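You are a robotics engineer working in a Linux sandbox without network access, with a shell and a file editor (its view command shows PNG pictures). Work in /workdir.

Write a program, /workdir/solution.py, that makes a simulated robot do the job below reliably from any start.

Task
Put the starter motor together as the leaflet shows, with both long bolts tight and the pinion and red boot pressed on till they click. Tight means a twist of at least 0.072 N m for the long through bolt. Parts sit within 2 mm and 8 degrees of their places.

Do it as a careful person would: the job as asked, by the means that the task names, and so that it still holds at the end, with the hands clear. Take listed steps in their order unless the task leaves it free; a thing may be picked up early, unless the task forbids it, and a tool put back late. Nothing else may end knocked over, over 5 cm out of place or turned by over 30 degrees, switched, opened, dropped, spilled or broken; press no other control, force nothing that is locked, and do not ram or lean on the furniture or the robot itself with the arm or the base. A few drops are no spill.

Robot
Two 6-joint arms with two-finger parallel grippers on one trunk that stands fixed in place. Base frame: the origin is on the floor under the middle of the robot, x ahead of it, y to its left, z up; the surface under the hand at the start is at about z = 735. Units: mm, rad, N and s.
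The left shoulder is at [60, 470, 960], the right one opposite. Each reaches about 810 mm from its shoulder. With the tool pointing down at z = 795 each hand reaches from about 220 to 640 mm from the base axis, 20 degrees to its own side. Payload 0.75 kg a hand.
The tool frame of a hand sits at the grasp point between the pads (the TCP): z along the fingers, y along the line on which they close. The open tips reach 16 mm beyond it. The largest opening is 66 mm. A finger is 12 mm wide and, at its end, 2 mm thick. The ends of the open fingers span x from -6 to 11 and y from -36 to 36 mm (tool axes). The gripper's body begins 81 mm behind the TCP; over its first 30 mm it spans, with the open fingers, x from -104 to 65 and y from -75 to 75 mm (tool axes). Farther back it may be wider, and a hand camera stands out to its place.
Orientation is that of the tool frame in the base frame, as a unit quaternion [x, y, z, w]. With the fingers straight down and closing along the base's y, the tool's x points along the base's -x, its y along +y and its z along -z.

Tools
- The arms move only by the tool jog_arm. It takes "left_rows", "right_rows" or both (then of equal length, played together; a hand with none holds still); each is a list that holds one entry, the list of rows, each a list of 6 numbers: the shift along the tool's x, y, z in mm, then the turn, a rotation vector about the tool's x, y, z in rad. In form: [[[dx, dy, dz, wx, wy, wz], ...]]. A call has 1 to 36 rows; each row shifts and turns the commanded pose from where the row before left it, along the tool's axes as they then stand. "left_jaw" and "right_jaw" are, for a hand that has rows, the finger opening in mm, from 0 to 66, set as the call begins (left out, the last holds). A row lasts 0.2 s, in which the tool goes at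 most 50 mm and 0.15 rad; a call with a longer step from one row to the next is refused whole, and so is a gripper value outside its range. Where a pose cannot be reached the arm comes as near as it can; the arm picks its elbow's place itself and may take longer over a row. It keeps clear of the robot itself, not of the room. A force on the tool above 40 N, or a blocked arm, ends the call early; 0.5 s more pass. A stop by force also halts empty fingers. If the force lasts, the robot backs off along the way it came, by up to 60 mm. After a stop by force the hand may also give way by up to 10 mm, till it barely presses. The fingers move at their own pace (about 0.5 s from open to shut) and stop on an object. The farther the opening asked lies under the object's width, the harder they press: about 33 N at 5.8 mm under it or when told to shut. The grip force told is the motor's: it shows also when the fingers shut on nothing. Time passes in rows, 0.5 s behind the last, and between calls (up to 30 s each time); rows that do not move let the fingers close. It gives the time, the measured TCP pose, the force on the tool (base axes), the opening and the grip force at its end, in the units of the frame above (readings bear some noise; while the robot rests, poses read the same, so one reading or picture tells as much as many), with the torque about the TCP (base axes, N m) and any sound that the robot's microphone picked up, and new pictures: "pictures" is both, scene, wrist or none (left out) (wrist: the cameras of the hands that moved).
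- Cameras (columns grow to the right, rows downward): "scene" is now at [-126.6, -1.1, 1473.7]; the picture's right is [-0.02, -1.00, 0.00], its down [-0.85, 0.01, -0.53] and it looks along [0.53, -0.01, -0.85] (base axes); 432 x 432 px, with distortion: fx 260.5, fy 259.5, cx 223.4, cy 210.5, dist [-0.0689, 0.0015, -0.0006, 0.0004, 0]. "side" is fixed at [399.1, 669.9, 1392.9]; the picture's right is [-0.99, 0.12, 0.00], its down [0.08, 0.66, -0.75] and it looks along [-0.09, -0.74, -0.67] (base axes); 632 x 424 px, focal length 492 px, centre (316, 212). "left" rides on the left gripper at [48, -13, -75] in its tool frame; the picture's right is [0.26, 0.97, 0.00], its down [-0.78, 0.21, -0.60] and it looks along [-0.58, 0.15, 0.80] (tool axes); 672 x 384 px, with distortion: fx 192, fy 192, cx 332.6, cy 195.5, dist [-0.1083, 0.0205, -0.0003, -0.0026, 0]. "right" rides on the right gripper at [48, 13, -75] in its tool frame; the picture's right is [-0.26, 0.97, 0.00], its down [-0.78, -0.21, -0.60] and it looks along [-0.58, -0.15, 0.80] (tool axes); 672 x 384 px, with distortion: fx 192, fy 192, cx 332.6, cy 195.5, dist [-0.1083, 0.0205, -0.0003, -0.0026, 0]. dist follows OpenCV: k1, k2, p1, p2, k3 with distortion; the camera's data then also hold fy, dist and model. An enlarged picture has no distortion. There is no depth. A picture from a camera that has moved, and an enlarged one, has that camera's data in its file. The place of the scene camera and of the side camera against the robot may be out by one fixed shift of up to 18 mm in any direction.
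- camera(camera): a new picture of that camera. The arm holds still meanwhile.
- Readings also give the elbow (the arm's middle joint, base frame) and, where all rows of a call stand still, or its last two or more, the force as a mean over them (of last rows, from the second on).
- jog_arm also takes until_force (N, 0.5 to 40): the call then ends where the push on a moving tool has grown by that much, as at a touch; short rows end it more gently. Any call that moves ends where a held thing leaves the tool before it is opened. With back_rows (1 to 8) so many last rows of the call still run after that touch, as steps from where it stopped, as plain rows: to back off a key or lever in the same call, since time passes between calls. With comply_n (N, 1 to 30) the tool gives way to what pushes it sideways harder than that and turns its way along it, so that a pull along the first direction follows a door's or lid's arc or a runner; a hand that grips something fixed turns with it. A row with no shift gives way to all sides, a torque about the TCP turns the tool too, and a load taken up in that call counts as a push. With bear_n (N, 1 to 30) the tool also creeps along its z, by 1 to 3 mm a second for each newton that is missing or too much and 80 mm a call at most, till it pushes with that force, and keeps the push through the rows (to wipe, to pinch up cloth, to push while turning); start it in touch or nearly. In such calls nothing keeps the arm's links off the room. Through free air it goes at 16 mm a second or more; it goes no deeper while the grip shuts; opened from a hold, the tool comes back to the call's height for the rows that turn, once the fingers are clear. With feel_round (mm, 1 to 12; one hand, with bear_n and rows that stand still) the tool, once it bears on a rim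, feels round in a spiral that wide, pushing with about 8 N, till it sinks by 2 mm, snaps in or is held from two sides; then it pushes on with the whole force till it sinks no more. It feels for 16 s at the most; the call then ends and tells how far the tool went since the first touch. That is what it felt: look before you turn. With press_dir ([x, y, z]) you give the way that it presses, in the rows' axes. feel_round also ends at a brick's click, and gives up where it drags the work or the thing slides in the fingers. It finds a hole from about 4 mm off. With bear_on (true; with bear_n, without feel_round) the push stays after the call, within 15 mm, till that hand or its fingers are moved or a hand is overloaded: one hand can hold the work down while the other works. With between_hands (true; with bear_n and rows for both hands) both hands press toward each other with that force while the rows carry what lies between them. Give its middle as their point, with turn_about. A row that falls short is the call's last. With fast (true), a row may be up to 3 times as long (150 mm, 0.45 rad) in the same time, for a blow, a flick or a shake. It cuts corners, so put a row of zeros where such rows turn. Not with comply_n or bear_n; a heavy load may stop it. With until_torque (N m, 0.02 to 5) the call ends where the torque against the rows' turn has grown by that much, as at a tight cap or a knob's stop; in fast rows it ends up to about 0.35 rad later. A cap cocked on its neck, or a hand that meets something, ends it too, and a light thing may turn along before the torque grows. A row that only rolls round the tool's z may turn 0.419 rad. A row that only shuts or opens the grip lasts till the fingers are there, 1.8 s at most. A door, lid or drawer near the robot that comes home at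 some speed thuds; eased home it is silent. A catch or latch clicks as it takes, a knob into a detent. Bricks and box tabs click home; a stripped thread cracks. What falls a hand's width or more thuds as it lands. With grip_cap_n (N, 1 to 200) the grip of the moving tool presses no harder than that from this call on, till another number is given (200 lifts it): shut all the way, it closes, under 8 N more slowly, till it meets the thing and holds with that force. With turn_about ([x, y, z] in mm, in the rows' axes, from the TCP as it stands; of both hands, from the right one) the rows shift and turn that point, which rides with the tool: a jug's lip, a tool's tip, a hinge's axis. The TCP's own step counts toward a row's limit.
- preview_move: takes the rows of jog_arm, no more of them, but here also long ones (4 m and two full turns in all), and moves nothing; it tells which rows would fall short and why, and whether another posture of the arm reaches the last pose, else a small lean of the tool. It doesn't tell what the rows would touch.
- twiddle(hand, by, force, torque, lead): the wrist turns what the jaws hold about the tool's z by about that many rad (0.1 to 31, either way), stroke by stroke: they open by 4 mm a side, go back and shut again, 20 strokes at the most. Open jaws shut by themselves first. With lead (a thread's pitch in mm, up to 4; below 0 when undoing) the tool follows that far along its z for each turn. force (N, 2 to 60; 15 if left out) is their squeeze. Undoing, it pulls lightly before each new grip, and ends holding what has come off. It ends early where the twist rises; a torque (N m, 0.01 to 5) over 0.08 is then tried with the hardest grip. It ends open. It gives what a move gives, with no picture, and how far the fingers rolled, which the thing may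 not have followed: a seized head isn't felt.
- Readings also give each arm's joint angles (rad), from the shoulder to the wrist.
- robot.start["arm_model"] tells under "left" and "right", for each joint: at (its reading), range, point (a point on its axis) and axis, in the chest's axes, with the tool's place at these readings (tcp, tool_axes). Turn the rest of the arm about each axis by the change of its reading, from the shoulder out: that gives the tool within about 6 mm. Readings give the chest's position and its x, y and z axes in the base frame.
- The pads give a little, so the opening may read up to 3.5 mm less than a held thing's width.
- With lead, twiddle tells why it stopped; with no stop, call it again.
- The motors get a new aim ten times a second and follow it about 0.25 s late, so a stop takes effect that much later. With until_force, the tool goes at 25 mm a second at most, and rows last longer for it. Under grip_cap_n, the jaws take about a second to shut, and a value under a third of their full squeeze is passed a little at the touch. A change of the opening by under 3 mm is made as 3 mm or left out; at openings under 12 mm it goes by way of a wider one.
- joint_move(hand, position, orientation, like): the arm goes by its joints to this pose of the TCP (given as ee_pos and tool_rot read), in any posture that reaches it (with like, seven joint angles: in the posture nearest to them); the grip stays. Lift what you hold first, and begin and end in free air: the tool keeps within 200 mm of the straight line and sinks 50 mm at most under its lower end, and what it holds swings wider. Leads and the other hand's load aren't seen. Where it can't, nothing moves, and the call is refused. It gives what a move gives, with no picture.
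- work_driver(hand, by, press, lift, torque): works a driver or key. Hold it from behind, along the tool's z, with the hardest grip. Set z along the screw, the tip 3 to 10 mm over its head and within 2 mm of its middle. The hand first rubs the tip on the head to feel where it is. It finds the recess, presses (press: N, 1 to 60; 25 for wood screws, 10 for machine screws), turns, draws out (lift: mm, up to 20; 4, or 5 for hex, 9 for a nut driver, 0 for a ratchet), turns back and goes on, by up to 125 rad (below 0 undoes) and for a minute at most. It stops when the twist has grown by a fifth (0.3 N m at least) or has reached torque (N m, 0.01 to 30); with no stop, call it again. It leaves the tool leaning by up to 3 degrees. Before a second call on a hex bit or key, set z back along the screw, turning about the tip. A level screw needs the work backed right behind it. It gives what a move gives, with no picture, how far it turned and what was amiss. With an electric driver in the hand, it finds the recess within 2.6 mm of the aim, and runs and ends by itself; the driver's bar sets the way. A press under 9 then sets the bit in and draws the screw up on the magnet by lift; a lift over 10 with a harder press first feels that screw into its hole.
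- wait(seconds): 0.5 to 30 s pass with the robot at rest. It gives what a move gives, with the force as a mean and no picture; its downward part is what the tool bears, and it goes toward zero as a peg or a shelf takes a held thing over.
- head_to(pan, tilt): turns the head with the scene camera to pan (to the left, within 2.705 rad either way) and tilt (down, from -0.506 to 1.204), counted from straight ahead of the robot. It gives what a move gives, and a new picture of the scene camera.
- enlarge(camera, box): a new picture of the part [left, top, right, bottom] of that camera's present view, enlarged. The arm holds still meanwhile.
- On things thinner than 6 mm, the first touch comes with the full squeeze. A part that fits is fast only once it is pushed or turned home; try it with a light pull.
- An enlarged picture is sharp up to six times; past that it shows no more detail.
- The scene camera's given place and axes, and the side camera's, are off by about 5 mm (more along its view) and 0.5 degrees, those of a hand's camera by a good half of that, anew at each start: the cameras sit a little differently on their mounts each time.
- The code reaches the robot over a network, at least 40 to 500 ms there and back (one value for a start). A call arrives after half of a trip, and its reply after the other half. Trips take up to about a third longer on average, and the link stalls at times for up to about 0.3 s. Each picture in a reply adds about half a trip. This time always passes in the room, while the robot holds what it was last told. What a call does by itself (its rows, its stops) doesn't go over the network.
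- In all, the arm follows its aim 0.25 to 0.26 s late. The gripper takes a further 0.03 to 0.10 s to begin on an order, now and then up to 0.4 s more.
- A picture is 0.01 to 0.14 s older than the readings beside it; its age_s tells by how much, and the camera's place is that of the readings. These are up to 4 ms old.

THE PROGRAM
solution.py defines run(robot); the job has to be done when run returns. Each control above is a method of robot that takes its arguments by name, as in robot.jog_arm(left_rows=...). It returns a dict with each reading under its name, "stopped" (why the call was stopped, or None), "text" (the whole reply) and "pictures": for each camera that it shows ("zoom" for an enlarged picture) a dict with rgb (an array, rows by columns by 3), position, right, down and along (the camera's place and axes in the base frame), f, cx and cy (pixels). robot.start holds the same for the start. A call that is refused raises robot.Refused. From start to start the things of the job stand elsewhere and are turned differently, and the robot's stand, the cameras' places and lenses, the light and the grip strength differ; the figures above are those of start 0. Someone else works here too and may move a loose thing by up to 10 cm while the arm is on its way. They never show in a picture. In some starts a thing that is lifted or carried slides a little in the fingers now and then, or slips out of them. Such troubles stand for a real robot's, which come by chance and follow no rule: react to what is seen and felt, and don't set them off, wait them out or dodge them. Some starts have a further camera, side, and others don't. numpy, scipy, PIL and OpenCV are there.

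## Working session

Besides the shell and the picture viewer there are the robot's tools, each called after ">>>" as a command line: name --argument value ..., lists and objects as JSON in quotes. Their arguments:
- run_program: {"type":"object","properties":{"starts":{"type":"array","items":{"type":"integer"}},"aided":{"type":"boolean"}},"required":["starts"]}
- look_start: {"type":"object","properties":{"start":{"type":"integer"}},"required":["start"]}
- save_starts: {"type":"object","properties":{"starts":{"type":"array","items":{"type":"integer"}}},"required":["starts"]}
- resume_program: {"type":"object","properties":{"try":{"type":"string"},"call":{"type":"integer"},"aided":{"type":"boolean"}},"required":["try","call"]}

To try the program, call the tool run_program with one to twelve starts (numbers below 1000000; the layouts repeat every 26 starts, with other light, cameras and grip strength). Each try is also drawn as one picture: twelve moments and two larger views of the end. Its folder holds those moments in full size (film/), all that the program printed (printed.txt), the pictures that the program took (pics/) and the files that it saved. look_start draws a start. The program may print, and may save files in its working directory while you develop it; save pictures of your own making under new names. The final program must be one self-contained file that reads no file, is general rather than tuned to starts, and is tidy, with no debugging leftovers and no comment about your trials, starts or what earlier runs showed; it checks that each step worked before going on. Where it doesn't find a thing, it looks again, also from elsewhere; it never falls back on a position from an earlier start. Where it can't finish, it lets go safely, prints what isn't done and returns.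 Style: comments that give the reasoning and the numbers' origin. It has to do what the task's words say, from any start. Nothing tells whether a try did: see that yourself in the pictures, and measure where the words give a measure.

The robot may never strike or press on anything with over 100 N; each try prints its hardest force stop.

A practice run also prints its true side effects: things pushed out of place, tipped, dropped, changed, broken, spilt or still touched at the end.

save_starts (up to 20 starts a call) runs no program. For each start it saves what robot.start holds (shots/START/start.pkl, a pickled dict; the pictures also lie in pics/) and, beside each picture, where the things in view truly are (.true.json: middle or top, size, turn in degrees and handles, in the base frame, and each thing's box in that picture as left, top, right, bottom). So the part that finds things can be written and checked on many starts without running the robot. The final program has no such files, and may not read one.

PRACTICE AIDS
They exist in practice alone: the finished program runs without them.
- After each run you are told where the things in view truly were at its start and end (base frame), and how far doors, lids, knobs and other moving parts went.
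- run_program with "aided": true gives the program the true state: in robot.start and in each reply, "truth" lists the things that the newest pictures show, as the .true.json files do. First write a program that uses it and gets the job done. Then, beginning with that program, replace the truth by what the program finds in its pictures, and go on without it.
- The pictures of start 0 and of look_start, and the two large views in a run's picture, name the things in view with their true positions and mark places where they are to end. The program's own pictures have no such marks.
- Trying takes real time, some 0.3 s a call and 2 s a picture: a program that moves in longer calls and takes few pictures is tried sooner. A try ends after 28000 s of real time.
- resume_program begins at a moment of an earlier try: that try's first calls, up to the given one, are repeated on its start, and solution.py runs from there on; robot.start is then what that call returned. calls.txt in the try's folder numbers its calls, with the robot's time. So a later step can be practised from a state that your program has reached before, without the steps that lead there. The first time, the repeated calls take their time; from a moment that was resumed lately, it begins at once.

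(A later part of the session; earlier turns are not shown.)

```bash
cd /workdir; cat src/a_geom.py src/e_arm.py src/d_hand.py
```

```text
import functools
import itertools
import math
from typing import NamedTuple

import cv2
import numpy as np
from scipy.optimize import least_squares
from scipy.spatial import ConvexHull
from scipy.spatial.transform import Rotation

# ---------------------------------------------------------------------------
# Poses: 4 x 4 matrices, lengths in mm
# ---------------------------------------------------------------------------

X, Y, Z = np.eye(3)
DEG = math.pi / 180


def unit(v):
    v = np.asarray(v, float)
    return v / (np.linalg.norm(v, axis=-1, keepdims=True) + 1e-12)


def rot(vector):
    return cv2.Rodrigues(np.asarray(vector, float))[0]


def rotvec(matrix):
    return Rotation.from_matrix(matrix).as_rotvec()


def pose(position=(0, 0, 0), axes=np.eye(3)):
    T = np.eye(4)
    T[:3, :3] = axes
    T[:3, 3] = position
    return T


def inv(T):
    return pose(-T[:3, :3].T @ T[:3, 3], T[:3, :3].T)


def apply(T, points):
    return np.asarray(points, float) @ T[:3, :3].T + T[:3, 3]


def spin(angle):
    return pose(axes=rot(Z * angle))


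def up(height):
    return pose(Z * height)


def nudge(T, step):
    """T shifted by step[:3] and turned about its own origin by step[3:]."""
    return pose(T[:3, 3] + step[:3], rot(step[3:]) @ T[:3, :3])


def gap(A, B):
    """The step that takes A to B."""
    return np.r_[B[:3, 3] - A[:3, 3], rotvec(B[:3, :3] @ A[:3, :3].T)]


def angle_between(a, b):
    return math.atan2(np.linalg.norm(np.cross(a, b)), np.dot(a, b))


def align(a, b):
    """The least rotation that takes direction a to direction b."""
    axis = np.cross(a, b)
    if np.linalg.norm(axis) < 1e-9:
        axis = np.cross(a, X if abs(a[0]) < 0.9 else Y)
    return rot(unit(axis) * angle_between(a, b))


def wrap(angle, period=2 * math.pi):
    return (angle + period / 2) % period - period / 2


def heading(T):
    return math.atan2(T[1, 0], T[0, 0])


# ---------------------------------------------------------------------------
# One arm: its kinematics, their errors, and moves that allow for joint friction
# ---------------------------------------------------------------------------

MOVING_JOINTS = [0, 1, 3, 4, 5, 6]  # the model's third joint is rigid
WAIST, SHOULDER, ELBOW, FOREARM, PITCH, ROLL = range(6)
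UPPER_ARM, LOWER_ARM, HAND_LENGTH = 306.0, 300.0, 200.0  # from the arm model
STRETCH = 597.0  # shoulder to wrist: the elbow is then still bent by 20 degrees
# How far the true arm may differ from the read one: offset, sag and play of the six joints (rad;
# the makers speak of 2 to 6 degrees), a shift of the whole arm (mm), and the hand's seat (mm, rad).
ERROR_SPREAD = np.r_[0.02, 0.015, 0.015, 0.04, 0.03, 0.06, [0.01] * 6, [0.004] * 6, [15] * 3, [1] * 3, [0.005] * 3]
STIFFNESS = np.array([43, 265, 227, 10, 37, 10]) * 1e3  # of the joints, N mm per rad


class Trouble(Exception):
    """A step did not go as it should."""


class Arm:
    """Joint angles q are always as the motors read them. The true hand lies
    where `true_pose` puts it, once `errors` has been calibrated."""

    def __init__(self, robot, side):
        self.robot, self.side = robot, side
        model = robot.start["arm_model"][side]
        chest = pose(robot.start["chest position"], np.array(robot.start["chest axes"]).T)
        self.rest = np.array(model["at"])[MOVING_JOINTS]
        self.limits = np.array(model["range"])[MOVING_JOINTS]
        self.points = apply(chest, np.array(model["point"])[MOVING_JOINTS])
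        self.axes = unit(np.array(model["axis"])[MOVING_JOINTS] @ chest[:3, :3].T)
        self.home = chest @ pose(model["tcp"], Rotation.from_matrix(np.array(model["tool_axes"]).T).as_matrix())
        self.errors = np.zeros(len(ERROR_SPREAD))
        self.drift, self.load = np.zeros(6), 0.0  # what `dead_band` has yet to learn; the load in N
        self.take(robot.start)
        self.aim, self.aim_known = self.read, False
        self.lens = robot.start["pictures"][side]
        self.mount = self.told_mount = inv(self.read) @ camera_pose(self.lens)

    # -- kinematics

    def forward(self, q, jacobian=False):
        R, t, axes, points = np.eye(3), np.zeros(3), [], []
        for axis, point, turn in zip(self.axes, self.points, q - self.rest):
            axes.append(R @ axis)
            points.append(R @ point + t)
            step = rot(axis * turn)
            t, R = t + R @ (point - step @ point), R @ step
        T = pose(t, R) @ self.home
        if not jacobian:
            return T
        axes, arms = np.array(axes).T, (T[:3, 3] - np.array(points)).T
        return T, np.vstack([axes[[1, 2, 0]] * arms[[2, 0, 1]] - axes[[2, 0, 1]] * arms[[1, 2, 0]], axes])

    def inverse(self, T, q):
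        """The angles near q at which the model gives T; None if it is out of reach."""
        scale = np.array([1, 1, 1, HAND_LENGTH, HAND_LENGTH, HAND_LENGTH])
        q = np.array(q, float)
        for _ in range(40):
            now, J = self.forward(q, True)
            miss, J = gap(now, T) * scale, J * scale[:, None]
            if np.abs(miss).max() < 0.01:
                return q
            step = np.linalg.solve(J.T @ J + np.eye(6), J.T @ miss)
            q += step * min(1, 0.3 / np.abs(step).max())
        return None

    def offsets(self, q, errors):
        """True minus read joint angles: a fixed part, and sag and play under the hand's weight."""
        T, J = self.forward(q, True)
        x, y = -0.5 * HAND_LENGTH * T[:2, 2]
        lever = J[2] + J[3] * y - J[4] * x
        return errors[:6] + errors[6:12] * lever / 400 + errors[12:18] * np.tanh(lever / 15)

    def true_pose(self, q, errors=None):
        e = self.errors if errors is None else errors
        return pose(e[18:21]) @ self.forward(q + self.offsets(q, e)) @ pose(e[21:24], rot(e[24:27]))

    def solve(self, T, near=None):
        """The read angles that bring the true hand to T: next to `near`, or else with the elbow up."""
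        e = self.errors
        T = pose(-e[18:21]) @ T @ inv(pose(e[21:24], rot(e[24:27])))
        if near is None:
            was, new = (wrist_of(P) - self.points[SHOULDER] for P in (self.home, T))
            swing = wrap(math.atan2(new[1], new[0]) - math.atan2(was[1], was[0]))
            near = np.array([self.rest[WAIST] + swing * self.axes[WAIST, 2], 0.6, 1.4, 0, 1.0, 0])
            near[ROLL] = heading(inv(self.forward(near)) @ T) * (self.axes[ROLL] @ self.home[:3, 2])
        true = self.inverse(T, near + self.offsets(near, e))
        if true is None:
            raise Trouble(f"the {self.side} arm cannot reach")
        return true - self.offsets(true - self.offsets(near, e), e)

    @property
    def shoulder(self):
        return self.points[SHOULDER] + self.errors[18:21]

    def strain(self, T):
        """For an array of tool poses: about 0 if easy, more near the arm's limits, inf beyond them."""
        fingers_way, reach = T[..., :3, 2], wrist_of(T) - self.shoulder
        d = np.linalg.norm(reach, axis=-1)
        slope = np.arcsin(reach[..., 2] / d) - np.arccos(
            np.clip((d * d + LOWER_ARM ** 2 - UPPER_ARM ** 2) / (2 * d * LOWER_ARM), -1, 1))
        forearm = unit(reach * [1, 1, 0]) * np.cos(slope)[..., None] + Z * np.sin(slope)[..., None]
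        hinge = unit(np.cross(forearm, fingers_way))
        pitch, roll, twist = (np.arccos(np.clip((a * b).sum(-1), -1, 1)) for a, b in (
            (forearm, fingers_way), (hinge, T[..., :3, 1]), (hinge, unit(np.cross(Z, reach)))))
        # The straighter the elbow, the less exactly the hand comes to rest.
        cost = (np.maximum(d - 520, 0) / 25) ** 2 + (np.maximum(np.abs(pitch - 1.1) - 0.5, 0) / 0.15) ** 2
        # The wrist locks up when straight, and the hand meets the forearm when bent far.
        able = (d < STRETCH) & (d > 260) & (pitch > 0.3) & (pitch < 1.8) & (roll < 2.75) & (twist < 1.5)
        return np.where(able, cost + (roll / 2) ** 4 + twist ** 2, np.inf)

    def within_reach(self, T):
        """T, drawn toward the shoulder as far as it has to be."""
        reach = wrist_of(T) - self.shoulder
        excess = np.linalg.norm(reach[:2]) - math.sqrt(max(STRETCH ** 2 - reach[2] ** 2, 0))
        return pose(-unit(reach * [1, 1, 0]) * max(excess, 0)) @ T

    # -- readings and pictures

    def take(self, reply):
        def get(name):
            return np.array(reply[f"{self.side}_{name}"], float)

        self.reply = reply
        self.read = pose(get("ee_pos"), Rotation.from_quat(get("tool_rot")).as_matrix())
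        # Angles and orientation are good to 0.7 mrad, the position to 0.05 mm: weigh them so.
        angles = get("joint angles")[MOVING_JOINTS]
        T, J = self.forward(angles, True)
        weight = np.repeat([7e-4 / 0.05, 1], 3) ** 2
        self.q = angles + np.linalg.solve(J.T * weight @ J + np.eye(6), J.T * weight @ gap(T, self.read))
        self.force, self.width = get("contact_force"), float(get("grip_width"))
        self.twist = -get("wrist_torque") @ self.read[:3, 2]  # against the wrist's roll, N m
        return reply

    @property
    def tool(self):
        return self.true_pose(self.q)

    @property
    def rolled(self):
        """How far the wrist is rolled about the tool's z."""
        return self.q[ROLL] * np.sign(self.axes[ROLL] @ self.home[:3, 2])

    def view_of(self, picture):
        q = self.inverse(camera_pose(picture) @ inv(self.told_mount), self.q)
        self.q = self.q if q is None else q
        view = View(picture, self.tool @ self.mount)
        view.q, view.tool, view.hand = self.q, self.tool, (fingers(self.width), self.tool)
        return view

    def look(self, points):
        """A picture, enlarged to just hold these points."""
        frame = zoom_frame(View(self.lens, self.tool @ self.mount), points)
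        return self.view_of(self.robot.enlarge(camera=self.side, box=frame)["pictures"]["zoom"])

    # -- moves

    def play(self, commands, jaw=None, **options):
        """Command these joint angles, one row each."""
        if jaw is not None:
            options[f"{self.side}_jaw"] = float(np.clip(jaw, 0, 66))
        rows = []
        for q in commands:
            start = self.aim
            whole = gap(start, self.forward(q))
            parts = max(1, math.ceil(np.linalg.norm(whole[:3]) / 49), math.ceil(np.linalg.norm(whole[3:]) / 0.148))
            for k in range(parts):
                step = inv(self.aim) @ nudge(start, whole * (k + 1) / parts)
                # The robot reads rows to 0.1 mm and 0.1 mrad; its aim is the sum of what it read.
                shift, turn = step[:3, 3].round(1), rotvec(step[:3, :3]).round(4)
                self.aim = self.aim @ pose(shift, rot(turn))
                rows.append([*shift.tolist(), *turn.tolist()])
        for first in range(0, len(rows), 36):
            self.take(self.robot.jog_arm(**{f"{self.side}_rows": [rows[first:first + 36]]}, **options))
            if self.reply["stopped"] or "out of reach" in self.reply["text"]:
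                self.lose_aim()
                raise Trouble(f"the {self.side} arm stopped: {self.reply['stopped'] or 'out of reach'}")

    def lose_aim(self):
        """The robot has set the aim itself, to about where the hand is."""
        self.aim, self.aim_known = self.read, False

    def find_aim(self):
        """Only joint_move sets the aim outright: send it to where the hand already is."""
        if not self.aim_known:
            aim = self.forward(self.q + self.dead_band(self.q)[0])
            place, turn = aim[:3, 3].round(1), Rotation.from_matrix(aim[:3, :3]).as_quat().round(4)
            self.take(self.robot.joint_move(hand=self.side, position=place.tolist(), orientation=turn.tolist()))
            self.aim, self.aim_known = pose(place, Rotation.from_quat(turn).as_matrix()), True

    def dead_band(self, q):
        """A joint stays put while its command lies within `friction` of its angle plus `sag`.
        The figures (mrad) come from moving each joint to and fro at several reaches."""
        T, J = self.forward(q, True)
        reach = np.linalg.norm((T[:3, 3] - 150 * T[:3, 2] - self.points[SHOULDER])[:2])
        sag = np.array([0, 2.9 - 0.059 * reach, -4.7, 0, -1.3, 0]) + [0, 0, 0, 0.03, 0.035, 0] * J[2]
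        friction = np.array([2.3, 7 + 0.0272 * reach, 6, 2.1, 4, 2.4])
        return sag / 1000 + self.drift + J[2] * self.load / STIFFNESS, friction / 1000

    def follow(self, angles, free=True, **options):
        """Take the joints through these angles, each command leading its joint by the
        friction. The last row takes the lead off again, or the joints would creep on."""
        start, last, way, commands = self.q, self.q, np.zeros(6), []
        for q in angles:
            moves = np.abs(q - last) > 6e-4
            way, last = np.where(moves, np.sign(q - last), way), np.where(moves, q, last)
            sag, friction = self.dead_band(q)
            commands.append(q + sag + way * friction)
        self.play(commands + commands[-1:] * 2 + [angles[-1] + sag], **options)
        if free:
            slid = np.abs(self.q - start) > 0.012
            self.drift = np.clip(self.drift + 0.15 * slid * np.clip(angles[-1] - self.q, -0.005, 0.005), -0.01, 0.01)

    def line(self, T, start=None, pace=12.0):
        """Joint angles along the straight way to T."""
        q = self.q if start is None else start
        begin = self.true_pose(q)
        whole, angles = gap(begin, T), []
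        for share in eased(max(np.linalg.norm(whole[:3]) / pace, np.linalg.norm(whole[3:]) / 0.08)):
            q = self.solve(nudge(begin, whole * share), q)
            angles.append(q)
        return angles

    def sweep(self, start, end):
        """Joint angles along the even turn of all joints from start to end."""
        way = np.linalg.norm(self.forward(end)[:3, 3] - self.forward(start)[:3, 3])
        return [start + (end - start) * share for share in eased(max(way / 32, np.abs(end - start).max() / 0.1))]

    def go(self, T, pace=12.0, **options):
        self.follow(self.line(T, pace=pace), **options)

    def roll(self, angle, jaw=None, pace=0.41, **options):
        """Turn the hand about its own axis, all else at rest."""
        count = math.ceil(abs(angle) / pace)
        step = round(angle / count, 4)
        if jaw is not None:
            options[f"{self.side}_jaw"] = jaw
        self.aim = self.aim @ spin(step * count)
        self.take(self.robot.jog_arm(**{f"{self.side}_rows": [[[0, 0, 0, 0, 0, step]] * count]}, **options))
        if self.reply["stopped"]:
            self.lose_aim()

    def set_jaw(self, opening, rows=3, **options):
        self.take(self.robot.jog_arm(**{f"{self.side}_rows": [[[0] * 6] * rows], f"{self.side}_jaw": opening}, **options))

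    def settle(self, T, point, across=0.5, along=1.0, tries=4):
        """Bring a point of the hand to where it lies for the tool pose T. Each call lands
        about 0.45 mm off at random, so it may take a few."""
        for _ in range(tries):
            miss = apply(T, point) - apply(self.tool, point)
            if math.hypot(*miss[:2]) < across and abs(miss[2]) < along and np.abs(gap(self.tool, T)[3:]).max() < DEG:
                return
            self.go(T)


def wrist_of(T):
    return T[..., :3, 3] - HAND_LENGTH * T[..., :3, 2]


def eased(steps):
    """Shares of a way of so many full steps, starting and ending gently."""
    if steps < 0.6:
        return np.ones(1)
    n = math.ceil(steps) + 2
    speed = np.minimum(np.minimum(np.arange(n) + 1, n - np.arange(n) - 0.4), 2.5)
    return np.cumsum(speed) / speed.sum()


def zoom_frame(view, points):
    """The box in the camera's whole field that holds the points, in the field's own shape."""
    pixels = view.project(points)
    size = np.array([view.width, view.height])
    low, high = np.clip(pixels.min(0), 0, size), np.clip(pixels.max(0), 0, size)
    half = size * np.clip(((high - low) / size).max(), 1 / 6, 1) / 2
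    middle = np.clip((low + high) / 2, half, size - half)
    return [int(round(v)) for v in (*(middle - half), *(middle + half))]


CUBE_DIRECTIONS = unit([d for d in itertools.product((-1, 0, 1), repeat=3) if any(d)])


def ball(centre, radius):
    """Points that stand for a ball, to frame a picture with."""
    return np.asarray(centre) + radius * CUBE_DIRECTIONS


# ---------------------------------------------------------------------------
# The hand's shape in the tool frame, measured on pictures of it
# ---------------------------------------------------------------------------

TIP = 16.0  # the fingertips' z
TIP_MIDDLE = 3.5  # the x of the middle of their 10 mm edge
# Cross sections of a finger: z, x from and to, y from and to (outward from the tip's inner face).
FINGER_SECTIONS = [(TIP, -1.5, 8.5, -0.12, 1.65), (-4, -8.5, 12.43, 1.84, 10.54), (-26, -17, 17.5, 3.9, 20),
                   (-33, -20, 22, 4.6, 23), (-45, -26, 30, 5.5, 27), (-56, -23, 24, 4, 27), (-78, -21, 21, 3, 26)]
PALM = [box(-25, 23, -77, 77, -110, -77, False),  # the rail that the fingers run on
        box(20, 69, -26, 26, -102, -67, False),  # the camera
        box(-108, -20, -28, 28, -155, -81, False),  # an empty camera mount
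        box(-38, 38, -42, 42, -240, -105, False)]  # motors and wrist


@functools.lru_cache(maxsize=64)
def finger_pair(opening):
    solids = []
    for side in (-1, 1):
        for first, last in ((0, 1), (1, 2), (2, 6)):
            corners = [(x, side * (opening / 2 + y), z) for z, x0, x1, y0, y1 in FINGER_SECTIONS[first:last + 1]
                       for x in (x1, x0) for y in (y0, y1)]
            solids.append(Hull(corners, False))
            if first == 0:
                # The edges near the tip that the hand's camera sees.
                solids[-1].lines = [solids[-1].corners[[a, b]] for a, b in ((0, 2), (0, 1), (2, 6), (1, 5), (0, 4))]
    return solids


def fingers(opening):
    return finger_pair(round(opening, 1))


def hand_axes(yaw, tilt, roll=0.0):
    """Tool axes with the fingers down and the camera looking along yaw; tilt
    leans the fingers toward yaw, roll leans them sideways."""
    return rot(Z * yaw) @ rot(-Y * tilt) @ rot(X * roll) @ np.diag([-1.0, 1.0, -1.0])
```

```bash
cd /workdir; cat src/f_parts.py src/g_room.py
```

```text
# ---------------------------------------------------------------------------
# The parts, measured on enlarged pictures. Each model stands on z = 0 the way
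# up that it goes into the motor, whose axis is the bracket's z.
# ---------------------------------------------------------------------------

class Kind:
    """solids: the shape. paints: its colours, the most telling first. grips: (point between the
    fingertips, width, direction in which the fingers close or None for any). fold: how many
    turns about z look alike (0: any)."""

    def __init__(self, name, solids, paints, grips=(), fold=0):
        self.name, self.solids, self.paints, self.grips, self.fold = name, solids, paints, grips, fold
        self.cloud = surface(solids)
        self.height = self.cloud[:, 2].max()
        self.radius = np.hypot(self.cloud[:, 0], self.cloud[:, 1]).max()
        self.middle = Z * self.height / 2
        self.outline = self.cloud[ConvexHull(self.cloud).vertices]
        self.size = max(self.radius, self.height / 2)
        self.topples = self.height > self.radius


def standing_poses(kind):
    return [spin(yaw * DEG) for yaw in (np.arange(0, 360 / kind.fold, 14) if kind.fold else [0])]


def rest_poses(kind):
    """The turns in which a kind can rest on a flat top."""
    poses = standing_poses(kind)
    if kind.topples:
        if kind is not HOUSING:  # which is alike at both ends
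            poses += [pose(axes=rot(X * math.pi)) @ R for R in poses]
        poses += [spin(yaw * DEG) @ pose(axes=rot(Y * 90 * DEG)) @ spin(roll * DEG)
                  for yaw in range(0, 360, 18 if kind.size < 30 else 9) for roll in ((0, 90) if kind.fold == 2 else (0,))]
    return poses


def turned(outline, angle):
    return np.array(outline) @ rot(Z * angle)[:2, :2].T


def only_lines(hull, wanted):
    hull.lines, hull.creases = [line for line in hull.lines if wanted(line)], []
    return hull


# Colours against the board's wood, which takes out the light: log of red over green,
# of green over blue, and of brightness; then how far hue and brightness vary with shading.
WOOD, BENCH = (0, 0, -0.1, 0.08, 0.45), (-0.34, -0.43, -0.4, 0.08, 0.45)
PAPER, SILVER, STEEL = (-0.16, -0.27, 0.45, 0.08, 0.25), (-0.16, -0.27, 0.1, 0.06, 0.5), (-0.16, -0.27, -0.5, 0.07, 0.6)
BLACK, BROWN, COPPER = (-0.1, -0.2, -1.3, 0.2, 0.35), (0.2, -0.08, -0.3, 0.07, 0.4), (0.45, 0.1, -0.2, 0.15, 0.5)
RED, ORANGE = (0.75, -0.22, -0.4, 0.2, 0.5), (0.6, -0.03, -0.3, 0.17, 0.5)
BRASS, DARK_BRASS = (0.03, 0.36, -0.1, 0.12, 0.4), (0.3, 0.8, -0.8, 0.25, 0.6)

EAR = 34.0  # from the motor's axis to each bolt, along the bracket's y
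STUD = -40.0  # the terminal stud, along the bracket's x
BOX = 14.7  # the middle of each brush box, along the holder's y

BRACKET = Kind("end bracket", [
    Lathe([(4.4, 0, 0), (30, 0, 0), (30, 10.1), (25.1, 10.1, 0), (25.1, 16.6), (24.2, 17.4), (23.05, 17.4),
           (23.05, 6.8, 0), (13.7, 6.8, 0), (13.7, 12), (11.85, 12), (11.3, 11.3), (11.3, 7.5, 0), (4.95, 7.5),
           (4.4, 6.8)]),
    Lathe([(0, 6.8, 0), (6.95, 6.8), (6.95, 10.1), (3, 10.1, 0), (3, 21.5, 0), (2, 22.5), (0, 22.5, 0)], (STUD, 0)),
    only_lines(prism([(25, -17.9), (44.1, -30), (52, -27.9), (52, 27.9), (44.1, 30), (25, 17.9)], 0, 6.45),
               lambda line: line[:, 0].max() > 26 and line[:, 2].max() > 1),
    box(-48, -26, -8, 8, 0, 6.8, False),
    *(Lathe([(2.4, 0, 0), (6.83, 0, 0), (6.83, 10.5), (4.25, 10.5), (2.4, 8.7)], (0, y)) for y in (-EAR, EAR)),
    *(Lathe([(0, 6.8, 0), (1.97, 6.8, 0), (1.97, 17.2, 0), (1.13, 18.5), (0, 18.5, 0)], (x, 0)) for x in (-18, 18)),
    *(circle(3.27, 6.45, (44.1, y)) for y in (-20, 20))],
    [SILVER], fold=1)

BEARING = Kind("bearing", [
    Lathe([(3.97, 0, 0), (10.91, 0), (10.91, 5.95), (10.41, 6.95), (9.27, 6.95), (6.04, 6.95), (4.66, 6.95), (3.97, 6.2)])],
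    [RED, SILVER], [((0, 0, 4.1), 22, None)])

HOLDER = Kind("brush holder", [
    Lathe([(11.43, 0), (22.32, 0), (22.32, 2.17), (11.43, 2.17)]),
    *(circle(2.37, 2.17, (x, 0)) for x in (-18, 18)),
    # Each box has a back, a sill, two sides and two lips.
    *(box(-6.37, 6.37, s * y0, s * y1, z0, z1) for s in (-1, 1)
      for y0, y1, z0, z1 in ((20.07, 21.21, 2.17, 9.06), (9.58, 12.09, 2, 2.22))),
    *(box(k * x0, k * 7.6, s * y0, s * y1, 2.17, 9.06) for s in (-1, 1) for k in (-1, 1)
      for x0, y0, y1 in ((6.37, 9.3, 20.53), (5.23, 8.53, 9.3)))],
    [DARK_BRASS, BROWN],
    [((0, 0, 5.5), 42.4, 90 * DEG), ((0, BOX, 5.5), 15.2, 0), ((0, -BOX, 5.5), 15.2, 0)], fold=2)

BRUSH = Kind("brush", [
    Hull([(x * (5.97 - chamfer), y * (4.88 - chamfer), z) for x in (-1, 1) for y in (-1, 1)
          for chamfer, z in ((1.15, 0), (0, 1.85), (0, 12.2))]),
    Lathe([(0, 12.2, 0), (1.59, 12.2, 0), (1.59, 12.84), (0, 12.84, 0)])],
    [BLACK, STEEL], [((0, 0, 8), 12, 0), ((0, 0, 8), 9.8, 90 * DEG)], fold=2)

ARMATURE = Kind("armature", [
    Lathe([(0, 0, 0), (3, 0, 0), (3.82, 0.85), (3.82, 13.5, 0), (8.15, 14.9), (8.15, 25, 0), (15.1, 27.4, 0),
           (15.1, 30, 0), (17.37, 30), (17.37, 54.5), (15.1, 54.5, 0), (15.1, 57.9), (6, 60.7), (6, 64.2),
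           (3.82, 64.2, 0), (3.82, 87.5), (3.05, 87.5, 0), (3.05, 98.6, 0), (2, 99.8), (0, 99.8, 0)])],
    [COPPER, STEEL], [((0, 0, 41), 35, None)])

RING = Kind("seal ring", [
    Lathe([(26.3, 0, 0), (27.9, 0, 0), (28.59, 0.8), (28.59, 2.1), (27.9, 2.9, 0), (26.3, 2.9, 0), (25.6, 2.1),
           (25.6, 0.8)])],
    # Squeezed from outside it gives and slips out, so it is taken by its wall.
    [ORANGE], [((27.1 * math.cos(a), 27.1 * math.sin(a), 0.9), 3, a) for a in np.arange(0, 360, 20) * DEG])

HOUSING = Kind("housing", [
    Lathe([(25.56, 0, 0), (27.15, 0), (27.15, 56), (25.56, 56), (25.56, 42.4, 0), (20.12, 42.4), (18.77, 40.9, 0),
           (18.77, 15.1, 0), (20.12, 13.6, 0), (25.56, 13.6, 0)])],
    [BLACK], [((0, 0, 40), 54.3, None)])

SHIM = Kind("shim", [Lathe([(4.36, 0, 0), (8.99, 0, 0), (8.99, 1.6), (4.36, 1.6)])],
            [BRASS], [((0, 0, -0.8), 18, None)])

COVER = Kind("nose cover", [
    Lathe([(4.22, 0, 0), (24.1, 0, 0), (24.1, 4.72, 0), (28.44, 4.72), (28.44, 9.25), (12.26, 9.25, 0), (12.26, 21.4),
           (11.66, 22.1), (4.92, 22.1), (4.22, 21.4)]),
    *(Lathe([(2.61, 4.22, 0), (6.91, 4.22), (6.91, 9.9), (3.07, 9.9), (2.61, 9.45)], (0, y)) for y in (-34.15, 34.15))],
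    [SILVER], [((0, 0, 12.5), 24.5, None)], fold=2)

BOLT = Kind("through bolt", [
    Lathe([(0, 0, 0), (1.9, 0, 0), (2.54, 0.6), (2.54, 69.8, 0), (4.47, 69.8), (4.47, 72.84), (3.63, 74), (2.86, 74),
           (0, 71, 0)])],
    [SILVER], [((0, 0, 69), 8.9, None)])

PINION = Kind("pinion", [
    Lathe([(3.24, 0, 0), (8.83, 0, 0), (8.83, 10.17, 0), (5.77, 10.17), (5.77, 13.22), (3.94, 13.22), (3.24, 12.6)]),
    *(only_lines(prism(turned([(8.62, -1.99), (10.92, -1.29), (10.92, 1.29), (8.62, 1.99)], k * 40 * DEG), 0, 10.17),
                 lambda line: np.hypot(line[:, 0], line[:, 1]).max() > 10) for k in range(9))],
    [STEEL], [((0, 0, 4), 21.5, None)], fold=9)

BOOT = Kind("boot", [
    Lathe([(0, 12, 0), (3.36, 12, 0), (3.36, 0.97), (4.51, 0), (7.48, 0), (7.48, 12.72), (6.65, 15, 0), (5.2, 16.8, 0),
           (3.26, 18), (0, 18, 0)])],
    [RED], [((0, 0, 7), 15, None)])

# The parts board, with its top at z = 0: the bolts' block, the armature's stand and the ring's rails.
BOARD_SIZE = 145, 300  # half its depth and width
BOARD = box(-BOARD_SIZE[0], BOARD_SIZE[0], -BOARD_SIZE[1], BOARD_SIZE[1], -10, 0)
FIXTURES = [box(89, 111, -266, -194, 0, 50), box(86, 118, 104, 136, 0, 16),
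            box(-58, -2, 239, 243, 0, 8), box(-58, -2, 267, 271, 0, 8)]
BOARD_THICKNESS = 10.0
# Where the board's rails and holes can hold a part's foot.
RESTS = {BEARING: [(-30, 100, 8)], HOLDER: [(-30, 175, 8)], RING: [(-30, 255, 8)], SHIM: [(-30, -95, 8)],
         ARMATURE: [(102, 120, 4)], BOLT: [(100, -205, 0), (100, -255, 0)]}
# The leaflet is an A3 sheet that leans back by 25 degrees; the middle of its foot is the origin.
LEAFLET = Hull([(x, y, z) for x, z in ((-1, 0), (193, 0), (115, 270)) for y in (-215, 215)], False)


# ---------------------------------------------------------------------------
# What lies where, and ways for a hand that keep clear of it
# ---------------------------------------------------------------------------

BENCH_Z = 735.0  # the height given for the work surface; the arms are calibrated to it
BOARD_Z = BENCH_Z + BOARD_THICKNESS
PLATFORM = box(-400, 205, -700, 700, 700, 812, False)  # the robot's own base plate
FAR = 30.0  # clearances beyond this are not told apart


class Part:
    def __init__(self, kind):
        self.kind = kind
        self.T = None  # its pose, as last seen
        self.in_motor = None  # its pose in the bracket's frame, once it is fitted

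    @property
    def body(self):
        return self.kind.solids, self.T

    @property
    def centre(self):
        return apply(self.T, self.kind.middle)


class Room:
    def __init__(self):
        self.parts = []
        self.board = None
        self.walls = [PLATFORM]
        self.fixture_cloud = surface(FIXTURES, 3.5)
        self.clutter = np.zeros((0, 3))

    def cloud(self, without=()):
        """Points on everything that stands on the bench."""
        clouds = [apply(p.T, p.kind.cloud) for p in self.parts if p.T is not None and p not in without]
        if self.board is not None:
            clouds.append(apply(self.board, self.fixture_cloud))
        return np.vstack([self.clutter] + clouds)

    def bodies(self, without=(), near=None):
        """What can hide something near this point."""
        return [(FIXTURES, self.board)] + [p.body for p in self.parts if p.T is not None and p not in without
                                           and np.linalg.norm((p.centre - near)[:2]) < 90]

    def floor(self, points):
        """The height of board or bench under each point."""
        local = apply(inv(self.board), points) * [1, 1, 0] - Z
        return np.where(BOARD.distance(local.reshape(-1, 3)) < 0, BOARD_Z, BENCH_Z)

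    def on_rest(self, kind, T):
        foot = apply(inv(self.board), T[:3, 3])
        return T[2, 2] > 0.95 and any(np.abs(foot - rest).max() < 7 and abs(foot[2] - rest[2]) < 3.5
                                      for rest in RESTS.get(kind, ()))

    def lay(self, kind, R, view, pixel):
        """The pose, turned as R, of a thing that rests with its middle on this line of sight."""
        T = pose(view.at_height(pixel, BOARD_Z + kind.size / 2)[0]) @ R @ pose(-kind.middle)
        for _ in range(3):
            points = apply(T, kind.outline)
            middle = apply(T, kind.middle)
            T = pose(view.at_height(pixel, middle[2] - (points[:, 2] - self.floor(points)).min())[0] - middle) @ T
        return T

    def lies(self, kind, view, pixel):
        """All the ways in which a kind can rest on this line of sight."""
        turns = rest_poses(kind)
        x, y, _ = apply(inv(self.board), view.at_height(pixel, BOARD_Z + kind.size / 2)[0])
        # On the board's edge it may have tipped outward, onto the bench.
        for beyond, outward in ((abs(x) - BOARD_SIZE[0], X * np.sign(x)), (abs(y) - BOARD_SIZE[1], Y * np.sign(y))):
            if abs(beyond) < kind.radius + 8:
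                hinge = np.cross(Z, self.board[:3, :3] @ outward)
                turns += [pose(axes=rot(hinge * tilt * DEG)) @ R for tilt in (18, 38) for R in standing_poses(kind)]
        return [self.lay(kind, R, view, pixel) for R in turns]

    def headroom(self, points):
        """The least distance of the points from bench, board and walls."""
        least = min(points[:, 2].min() - BENCH_Z, *(wall.distance(points).min() for wall in self.walls))
        if self.board is not None:
            least = min(least, BOARD.distance(apply(inv(self.board), points)).min())
        return least

    def clearance(self, T, hulls, cloud):
        """The least distance of these solids, carried by the tool at T, from the room and the cloud."""
        least = min(FAR, self.headroom(apply(T, np.vstack([hull.corners for hull in hulls]))))
        local = apply(inv(T), cloud[np.abs(cloud[:, :2] - T[:2, 3]).max(1) < 220])
        for hull in hulls:
            close = local[local[:, 2] < hull.corners[:, 2].max() + least]
            close = close[((close > hull.corners.min(0) - least) & (close < hull.corners.max(0) + least)).all(1)]
            if len(close):
                least = min(least, hull.distance(close).min())
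        return least

    def travel(self, arm, T, load=(), without=(), margin=12.0, **options):
        """Go to T by the lowest way that keeps the margin: up, across and down."""
        arm.find_aim()
        hulls, cloud, start = fingers(arm.width) + PALM + list(load), self.cloud(without), arm.tool
        ends = [self.clearance(P, hulls, cloud) for P in (start, T)]

        def clear(angles, least):
            return all(self.clearance(arm.true_pose(q), hulls, cloud) >= least for q in angles)

        for rise in (0, 15, 30, 50, 75, 100, 130, 170, 220):
            level = min(start[2, 3], T[2, 3]) + rise
            high = [arm.within_reach(up(level - P[2, 3]) @ P) if level > P[2, 3] + 1 else P for P in (start, T)]
            rising = [] if high[0] is start else arm.line(high[0], pace=22)
            across = arm.sweep(rising[-1] if rising else arm.q, arm.solve(high[1]))
            between = [(a + b) / 2 for a, b in zip(across, across[1:])]
            if clear(across + between, min(margin, *(end + rise / 2 - 1 for end in ends))):
                sinking = [] if high[1] is T else arm.line(T, across[-1], pace=22)
                if clear(rising, min(ends[0], margin) - 2) and clear(sinking, min(ends[1], margin) - 2):
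                    return arm.follow(rising + across + sinking, **options)
        raise Trouble(f"no clear way for the {arm.side} arm")

    def viewpoints(self, arm, point, distance, yaws, tilts, roll=0.0, margin=20.0, without=()):
        """Tool poses that point the fingers at a place from this far off, the easiest first."""
        away = point - arm.shoulder
        poses = np.array([pose(point, hand_axes(math.atan2(away[1], away[0]) + yaw * DEG, tilt * DEG, roll * DEG))
                          @ pose((-12, 0, -TIP - distance)) for yaw in yaws for tilt in tilts])
        cost = arm.strain(poses) + [(yaw - yaws[0]) ** 2 / 900 + (tilt - tilts[0]) ** 2 / 100
                                    for yaw in yaws for tilt in tilts]
        cloud = self.cloud(without)
        for i in np.argsort(cost):
            if np.isfinite(cost[i]) and self.clearance(poses[i], fingers(66) + PALM, cloud) >= margin:
                yield cost[i], poses[i]

    def park(self, arm):
        """Off to its own side, out of the other arm's way and the head camera's sight."""
        place = arm.points[SHOULDER] + [260, 40 * np.sign(arm.shoulder[1]), 0]
        if np.linalg.norm(arm.tool[:3, 3] - place) > 40:
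            self.travel(arm, pose(place, hand_axes(-0.3 * np.sign(arm.shoulder[1]), 0)), margin=25, jaw=66)
```

```bash
cd /workdir; cat src/j_plan.py src/h_calibrate.py dev/helpers.py
```

```text
# ---------------------------------------------------------------------------
# Choosing a grasp that suits both where a part lies and where it has to go
# ---------------------------------------------------------------------------

class Grasp(NamedTuple):
    T: np.ndarray  # the tool in the part's frame
    point: np.ndarray  # between the fingertips, in the part's frame
    width: float
    lean: float  # of the fingers from the part's axis, in degrees

    @property
    def opening(self):
        """Leaves each finger 5 mm of room."""
        return min(self.width + 10, 66)

    def holds(self, width):
        """Whether this opening is what the fingers read on the part: the pads give by up to 3.5 mm."""
        return max(self.width - 5, 0.8) < width < self.width + 2

    def cant(self, degrees):
        """Tips the part's far side up, about the place where it is held."""
        return pose(self.point, rot(unit(np.cross(Z, self.point)) * degrees * DEG)) @ pose(-self.point)


class Plan(NamedTuple):
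    cost: float
    arm: Arm
    grasp: Grasp
    target: np.ndarray  # the part's pose where it is put down


@functools.lru_cache(maxsize=None)
def grasps(kind):
    """The fingers lean only about the line on which they close, so that their faces stay flat on the part."""
    found = []
    for point, width, direction in kind.grips:
        turns = np.arange(0, 360, 15) * DEG if direction is None else direction + np.array([0, math.pi])
        for lean in (0, 6, 12, 18, 24, 30, 36, 42, 45, 48, 51, 54, 57, 66, 78, 90, 102, 114, 129, 135):
            for side, turn in itertools.product((-1, 1) if lean else (1,), turns):
                axes = rot(Z * (turn - 90 * DEG)) @ hand_axes(0, side * lean * DEG)
                # A leaning fingertip has one corner low: it goes that much higher, and a little past the middle.
                tip = point + Z * math.sin(2 * min(lean, 90) * DEG) + axes[:, 2] * [1, 1, 0] * min(3.0, 0.12 * width)
                T = pose(tip, axes) @ pose((-TIP_MIDDLE, 0, -TIP))
                if min(hull.distance(apply(inv(T), kind.cloud)).min() for hull in PALM) > 5:
                    found.append(Grasp(T, np.array(point, float), width, lean))
    return found


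def look_alikes(kind, T):
    """The poses that count as T."""
    count = kind.fold if kind.fold in (1, 2) else 24
    return [T @ spin(2 * math.pi * k / count) for k in range(count)]


def nearest_alike(kind, T, wanted):
    """Of the poses that count as T, the one that is turned most nearly as `wanted`."""
    turn = heading(inv(T) @ wanted)
    return T @ spin(turn - wrap(turn, 2 * math.pi / kind.fold) if kind.fold in (1, 2) else turn)


def approach(T):
    """The way nearest to straight up on which a part stays between the fingers of a tool at T."""
    return unit(Z - T[:3, 1] * T[2, 1])


def leeway(room, T, opening, cloud):
    """The room that the hand has on its way down to T, beyond the least it needs: the
    fingertips are placed to about 1 mm, and the palm swings a good deal more."""
    least = FAR
    for height in (0, 14, 35):
        P = pose(approach(T) * height) @ T
        least = min(least, room.clearance(P, fingers(opening), cloud) - 0.8, room.clearance(P, PALM, cloud) - 5)
        if least < 0:
            break
    return least


def plan_move(room, arms, part, source, targets, rise=0.0, most_lean=180, cant=0):
    """The easiest way to take a part from source to one of the targets, coming down from `rise`
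    above it; None if no one grasp will do."""
    choices = [g for g in grasps(part.kind) if g.lean <= most_lean]
    in_part, cloud = np.array([g.T for g in choices]), room.cloud([part])
    picks, places = source @ in_part, np.array(targets)[:, None] @ np.array([g.cant(cant) @ g.T for g in choices])
    # The more a hand leans, the less of the part its fingers cover.
    leaning = sum((np.arccos(np.clip(-T[..., 2, 2], -1, 1)) / (28 * DEG)) ** 2 for T in (picks, places))
    costs = np.array([arm.strain(picks) + arm.strain(up(30) @ picks) + 1.5 * arm.strain(places)
                      + 0.5 * arm.strain(up(rise) @ places) + leaning for arm in arms])
    clouds = [cloud[np.linalg.norm((cloud - T[:3, 3])[:, :2], axis=1) < 230] for T in (source, targets[0])]
    known, best = {}, None

    def room_at(T, opening, cloud):
        key = (T.round(1) + 0).tobytes(), opening
        if key not in known:
            known[key] = leeway(room, T, opening, cloud)
        return known[key]

    for index in np.argsort(costs, axis=None):
        a, t, g = np.unravel_index(index, costs.shape)
        cost, grasp = costs[a, t, g], choices[g]
        if not np.isfinite(cost) or (best and cost > best.cost):
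            break
        least = room_at(picks[g], grasp.opening, clouds[0])
        if least >= 0:
            spare = least, room_at(places[t, g], min(grasp.width + RELEASE, 66), clouds[1])
            cost += sum(max(0, 3 - s) / 2 for s in spare)
            if spare[1] >= 0 and (best is None or cost < best.cost):
                best = Plan(cost, arms[a], grasp, targets[t])
    return best


RELEASE = 5.0  # by how much the fingers open to let go
EXTRA_MOVE = 12  # what it costs to put a part down and take it again


def free_spots(room, part, near):
    """Places on the board with nothing within 60 mm, the nearest first."""
    grid = apply(room.board, [(x, y, 0) for x in range(-100, 121, 20) for y in range(-260, 261, 20)])
    cloud = room.cloud([part])[::7, :2]
    space = np.array([np.linalg.norm(cloud - p[:2], axis=1).min() for p in grid]) - part.kind.radius
    cost = np.linalg.norm(grid - near, axis=1) / 100 + np.maximum(60 - space, 0) / 8
    return grid[np.argsort(cost)]


def plan_detour(room, arms, part, *wish):
    """Where no one grasp will do: a first move to a free spot, from which the part can be taken to
    its seat, or failing that be stood up. wish: the arguments of `plan_move` from the targets on."""
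    kind, best = part.kind, None
    lying = [[R @ spin(k * 90 * DEG) for k in range(4)] for R in rest_poses(kind)[::3] if abs(R[2, 2]) < 0.5]
    # A long thing is not stood on its end.
    standing = [look_alikes(kind, R) for R in standing_poses(kind)[::2] if kind.height < 2.5 * kind.radius]

    def move(source, spot, turns):
        poses = [pose(spot - Z * apply(R, kind.outline - kind.middle)[:, 2].min()) @ R @ pose(-kind.middle) for R in turns]
        return plan_move(room, arms, part, source, poses)

    spots = []
    for spot in free_spots(room, part, (part.centre + wish[0][0][:3, 3]) / 2):
        if all(np.linalg.norm(spot - other) > 70 for other in spots):
            spots.append(spot)
            for turns in standing + lying:
                first = move(part.T, spot, turns)
                if not first or (best and first.cost > best.cost):
                    continue
                second, further = plan_move(room, arms, part, first.target, *wish), 0
                if not second and standing and first.target[2, 2] < 0.5:
                    second, further = move(first.target, spot, standing[0]), 2 * EXTRA_MOVE
                if second and (not best or first.cost + second.cost + further < best.cost):
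                    best = first._replace(cost=first.cost + second.cost + further)
            if (best and len(spots) > 1) or len(spots) == 6:
                break
    return best


# ---------------------------------------------------------------------------
# Calibration: each hand's camera on its own fingertips, each arm on the bracket
# ---------------------------------------------------------------------------

def calibrate_mount(arm):
    """Find where the camera sits on the hand. The fingertips are one rigid model per opening,
    so each picture is fitted as if the camera had been moved to put its finger at opening 0."""
    pictures = []
    for opening in (66, 24):
        arm.set_jaw(opening)
        for side in (-1, 1):
            frame = zoom_frame(View(arm.lens, arm.mount), ball([4, side * (arm.width / 2 + 2), 6], 15))
            picture = arm.robot.enlarge(camera=arm.side, box=frame)["pictures"]["zoom"]
            pictures.append((picture, side, arm.width))
    arm.set_jaw(66)
    return fit_mount(arm, pictures)


def fit_mount(arm, pictures):
    best = None
    for depth in (-5, 0, 5):
        # Each fingertip's apparent place gives a line on which the camera lies.
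        A, b, shares = np.eye(3) / 5 ** 2, arm.told_mount[:3, 3] / 5 ** 2, []
        for picture, side, opening in pictures:
            view, tip = View(picture, arm.told_mount), [fingers(opening)[0 if side < 0 else 3]]
            T = pose(unit(np.array([TIP_MIDDLE, 0, TIP]) - view.eye) * depth)
            T, _ = slide_to_edges(tip, T, view, 7)
            T, share, _, cover = fit_edges(tip, T, [view], [3, 3, 3, 1e-4, 1e-4, 1e-4], start=5.5)
            weight = np.linalg.inv(cover[:3, :3] + 0.1 ** 2 * np.eye(3)) * (share > 0.3)
            A, b = A + weight, b + weight @ (view.eye - T[:3, 3])
            shares.append(share)
        if best is None or np.mean(shares) > best[0]:
            best = np.mean(shares), np.linalg.solve(A, b)
    arm.mount = pose(best[1], arm.told_mount[:3, :3])
    return best[0]


def fit_errors(arm, sights, target):
    """The arm's errors that best explain where its camera saw the target from each posture."""
    def misfit(x):
        errors = x * ERROR_SPREAD
        # The model leaves about 0.3 mm and 3 mrad unexplained.
        return np.r_[np.ravel([gap(target, arm.true_pose(q, errors) @ arm.mount @ seen) / np.repeat([0.3, 0.003], 3)
                               for q, seen in sights]), x]

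    result = least_squares(misfit, arm.errors / ERROR_SPREAD, loss="soft_l1", f_scale=2.0, max_nfev=12)
    arm.errors = result.x * ERROR_SPREAD
    return np.abs(result.fun[:-len(ERROR_SPREAD)]).max()


# Yaw, tilt and roll of the hand (degrees): wide apart, so that they tell the joints' errors apart.
CALIBRATION_VIEWS = [(0, 15, 0), (0, 35, 0), (-50, 20, -15), (-60, 0, 15), (60, 0, -15), (50, 25, 15), (0, 0, 0)]


def calibrate(arm, room, bracket):
    """Before this the hand may be 30 mm off, so the first looks are from well above."""
    sights = []
    for yaw, tilt, roll in CALIBRATION_VIEWS:
        rough = len(sights) < 2
        spots = (spot for distance in ((130, 160) if rough else (70, 100, 130)) for spot in room.viewpoints(
            arm, bracket.centre, distance, [yaw, yaw / 2], range(tilt, 55, 5), roll, FAR if rough else 20))
        _, spot = next(spots, (None, None))
        if spot is None:
            continue
        room.travel(arm, spot, margin=FAR if rough else 20)
        if arm.mount is arm.told_mount:
            calibrate_mount(arm)
        doubt = 45 if not sights else 12
        view = arm.look(ball(bracket.centre, 48 + doubt / 2))
        others = [view.hand] + room.bodies([bracket], bracket.centre)
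        T, share, *_ = match(BRACKET.solids, [bracket.T @ spin(a * DEG) for a in ((-8, -4, 0, 4, 8) if rough else (0,))],
                         view, doubt, [20, 20, 20, 0.1, 0.1, 0.1], others)
        if share > 0.35:
            sights.append((view.q, inv(view.T) @ T))
            fit_errors(arm, sights, bracket.T)
    if len(sights) < 4:
        raise Trouble(f"the {arm.side} hand does not see the bracket")
    return sights


# ---- dev helpers
import pickle, time, traceback
np.set_printoptions(precision=2,suppress=True,linewidth=170)
LOG=[]
def slim(r): return {k:v for k,v in r.items() if k not in('pictures','text','truth')}
def pack(pic): return {**pic,'rgb':cv2.imencode('.png',pic['rgb'])[1]}
def save(robot,name='log.pkl',**kw):
    pickle.dump(dict(start=dict(robot.start),log=LOG,**kw),open(name,'wb'))
KINDS={'bracket':BRACKET,'bearing':BEARING,'holder':HOLDER,'brush':BRUSH,'armature':ARMATURE,'ring':RING,'housing':HOUSING,'shim':SHIM,'cover':COVER,'bolt':BOLT,'pinion':PINION,'boot':BOOT}
def truth_parts(truth):
    out=[]
    for t in truth:
        k=KINDS.get(t['name'].split()[-1])
        if k:
            p=Part(k); p.T=pose(t['centre'])@spin((t['yaw']+90)*DEG)@pose(-k.middle); p.truth=t
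            if k is BRACKET: p.T=pose([*t['centre'][:2],745])@spin((t['yaw']+90)*DEG)
            out.append(p)
    return out
ROBOT=[None]; EVENTS=[]
class Recorder:
    def __init__(s,robot): s._r=robot; s.start=robot.start; s.Refused=robot.Refused; s.n=0; s.clock=0; ROBOT[0]=s
    def __getattr__(s,name):
        f=getattr(s._r,name)
        def call(**k):
            r=f(**k); s.n+=1; s.clock=r.get('clock',s.clock)
            if name not in('enlarge','camera','head_to'):
                kk={a:b for a,b in k.items() if 'rows' not in a}
                LOG.append(dict(tag='call',name=name,n=s.n,args=kk,text=r['text'] if name!='jog_arm' or r['stopped'] or 'bear_n' in k or 'sound' in r['text'].lower() or 'heard' in r['text'].lower() else None,reply=slim(r)))
            else:
                s.pic=list(r['pictures'].values())[0]
                if k.get('camera')=='scene': LOG.append(dict(tag='tile',n=s.n,pic=pack(s.pic)))
            return r
        return call
def note(what,kind=None,view=None,fit=None,**kw):
    r=ROBOT[0]; e=dict(tag='note',what=what,kind=kind and kind.name,n=r.n,t=r.clock,**kw)
    if 'solids' in e: e['solids']=[(p.kind.name,p.in_motor) for p in JOB[0].fitted]
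    if view is not None:
        if not hasattr(view,'packed'): view.packed=dict(rgb=cv2.imencode('.jpg',view.rgb,[cv2.IMWRITE_JPEG_QUALITY,97,cv2.IMWRITE_JPEG_SAMPLING_FACTOR,cv2.IMWRITE_JPEG_SAMPLING_FACTOR_444])[1],f=view.f[0],fy=view.f[1],cx=view.centre[0],cy=view.centre[1],dist=view.dist)
        e.update(pic=view.packed,cam=view.T,tool=view.tool,w=getattr(view,'width_',None),hand=np.array([h.corners for h in view.hand[0]][0]))
        j=JOB[0]; e['world']=[(p.kind.name,p.T) for p in j.room.parts if p.T is not None]; e['board']=j.room.board
        e['held']=j.hold and (j.hold.part.kind.name,j.hold.T)
    if fit is not None: e.update(T=fit.T,share=fit.share,length=fit.length)
    if view is None and JOB[0]: e['state']=dump_state(JOB[0])
    LOG.append(e)
JOB=[None]

def dump_state(j):
    A=[dict(errors=a.errors.copy(),mount=a.mount,drift=a.drift.copy(),aim=a.aim,aim_known=a.aim_known,q=a.q,load=a.load,read=a.read,width=a.width,force=a.force) for a in j.arms]
    h=j.hold
    return dict(arms=A,parts=[{k:v for k,v in vars(p).items() if k!='kind'} for p in j.room.parts],board=j.room.board,walls=[w.corners for w in j.room.walls[1:]],clutter=j.room.clutter,
        scene=j.scene and (j.scene.T,j.scene.f,j.scene.centre,j.scene.dist,j.scene.rgb.shape),
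        hold=h and dict(arm=j.arms.index(h.arm),part=j.room.parts.index(h.part),grasp=tuple(h.grasp),rest={k:v for k,v in vars(h).items() if k not in('arm','part','grasp')}))
def resume_job(robot,run,call):
    """robot: the live one; returns (Recorder, Job) in the state logged at that call"""
    d=pickle.load(open('/workdir/runs/%s/log.pkl'%run,'rb')); now=robot.start
    robot=Recorder(robot); robot.start=d['start']; robot.n=call; job=JOB[0]=Job(robot)
    S=[e['state'] for e in d['log'] if 'state' in e and e['n']==call]
    if not S:
        for a in job.arms: a.take(now); a.lose_aim()
        return robot,job
    S=S[-1]
    for a,s in zip(job.arms,S['arms']): vars(a).update(s)
    for p,s in zip(job.room.parts,S['parts']): vars(p).update(s)
    job.room.board=S['board']; job.room.walls+= [Hull(c,False) for c in S['walls']]; job.room.clutter=S['clutter']
    T,f,c,dist,shape=S['scene']; job.scene=View(dict(rgb=np.zeros(shape,np.uint8),f=f[0],fy=f[1],cx=c[0],cy=c[1],dist=dist),T)
    if S['hold']:
        h=S['hold']; job.hold=Hold.__new__(Hold); vars(job.hold).update(h['rest'],arm=job.arms[h['arm']],part=job.room.parts[h['part']],grasp=Grasp(*h['grasp']))
    return robot,job
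```

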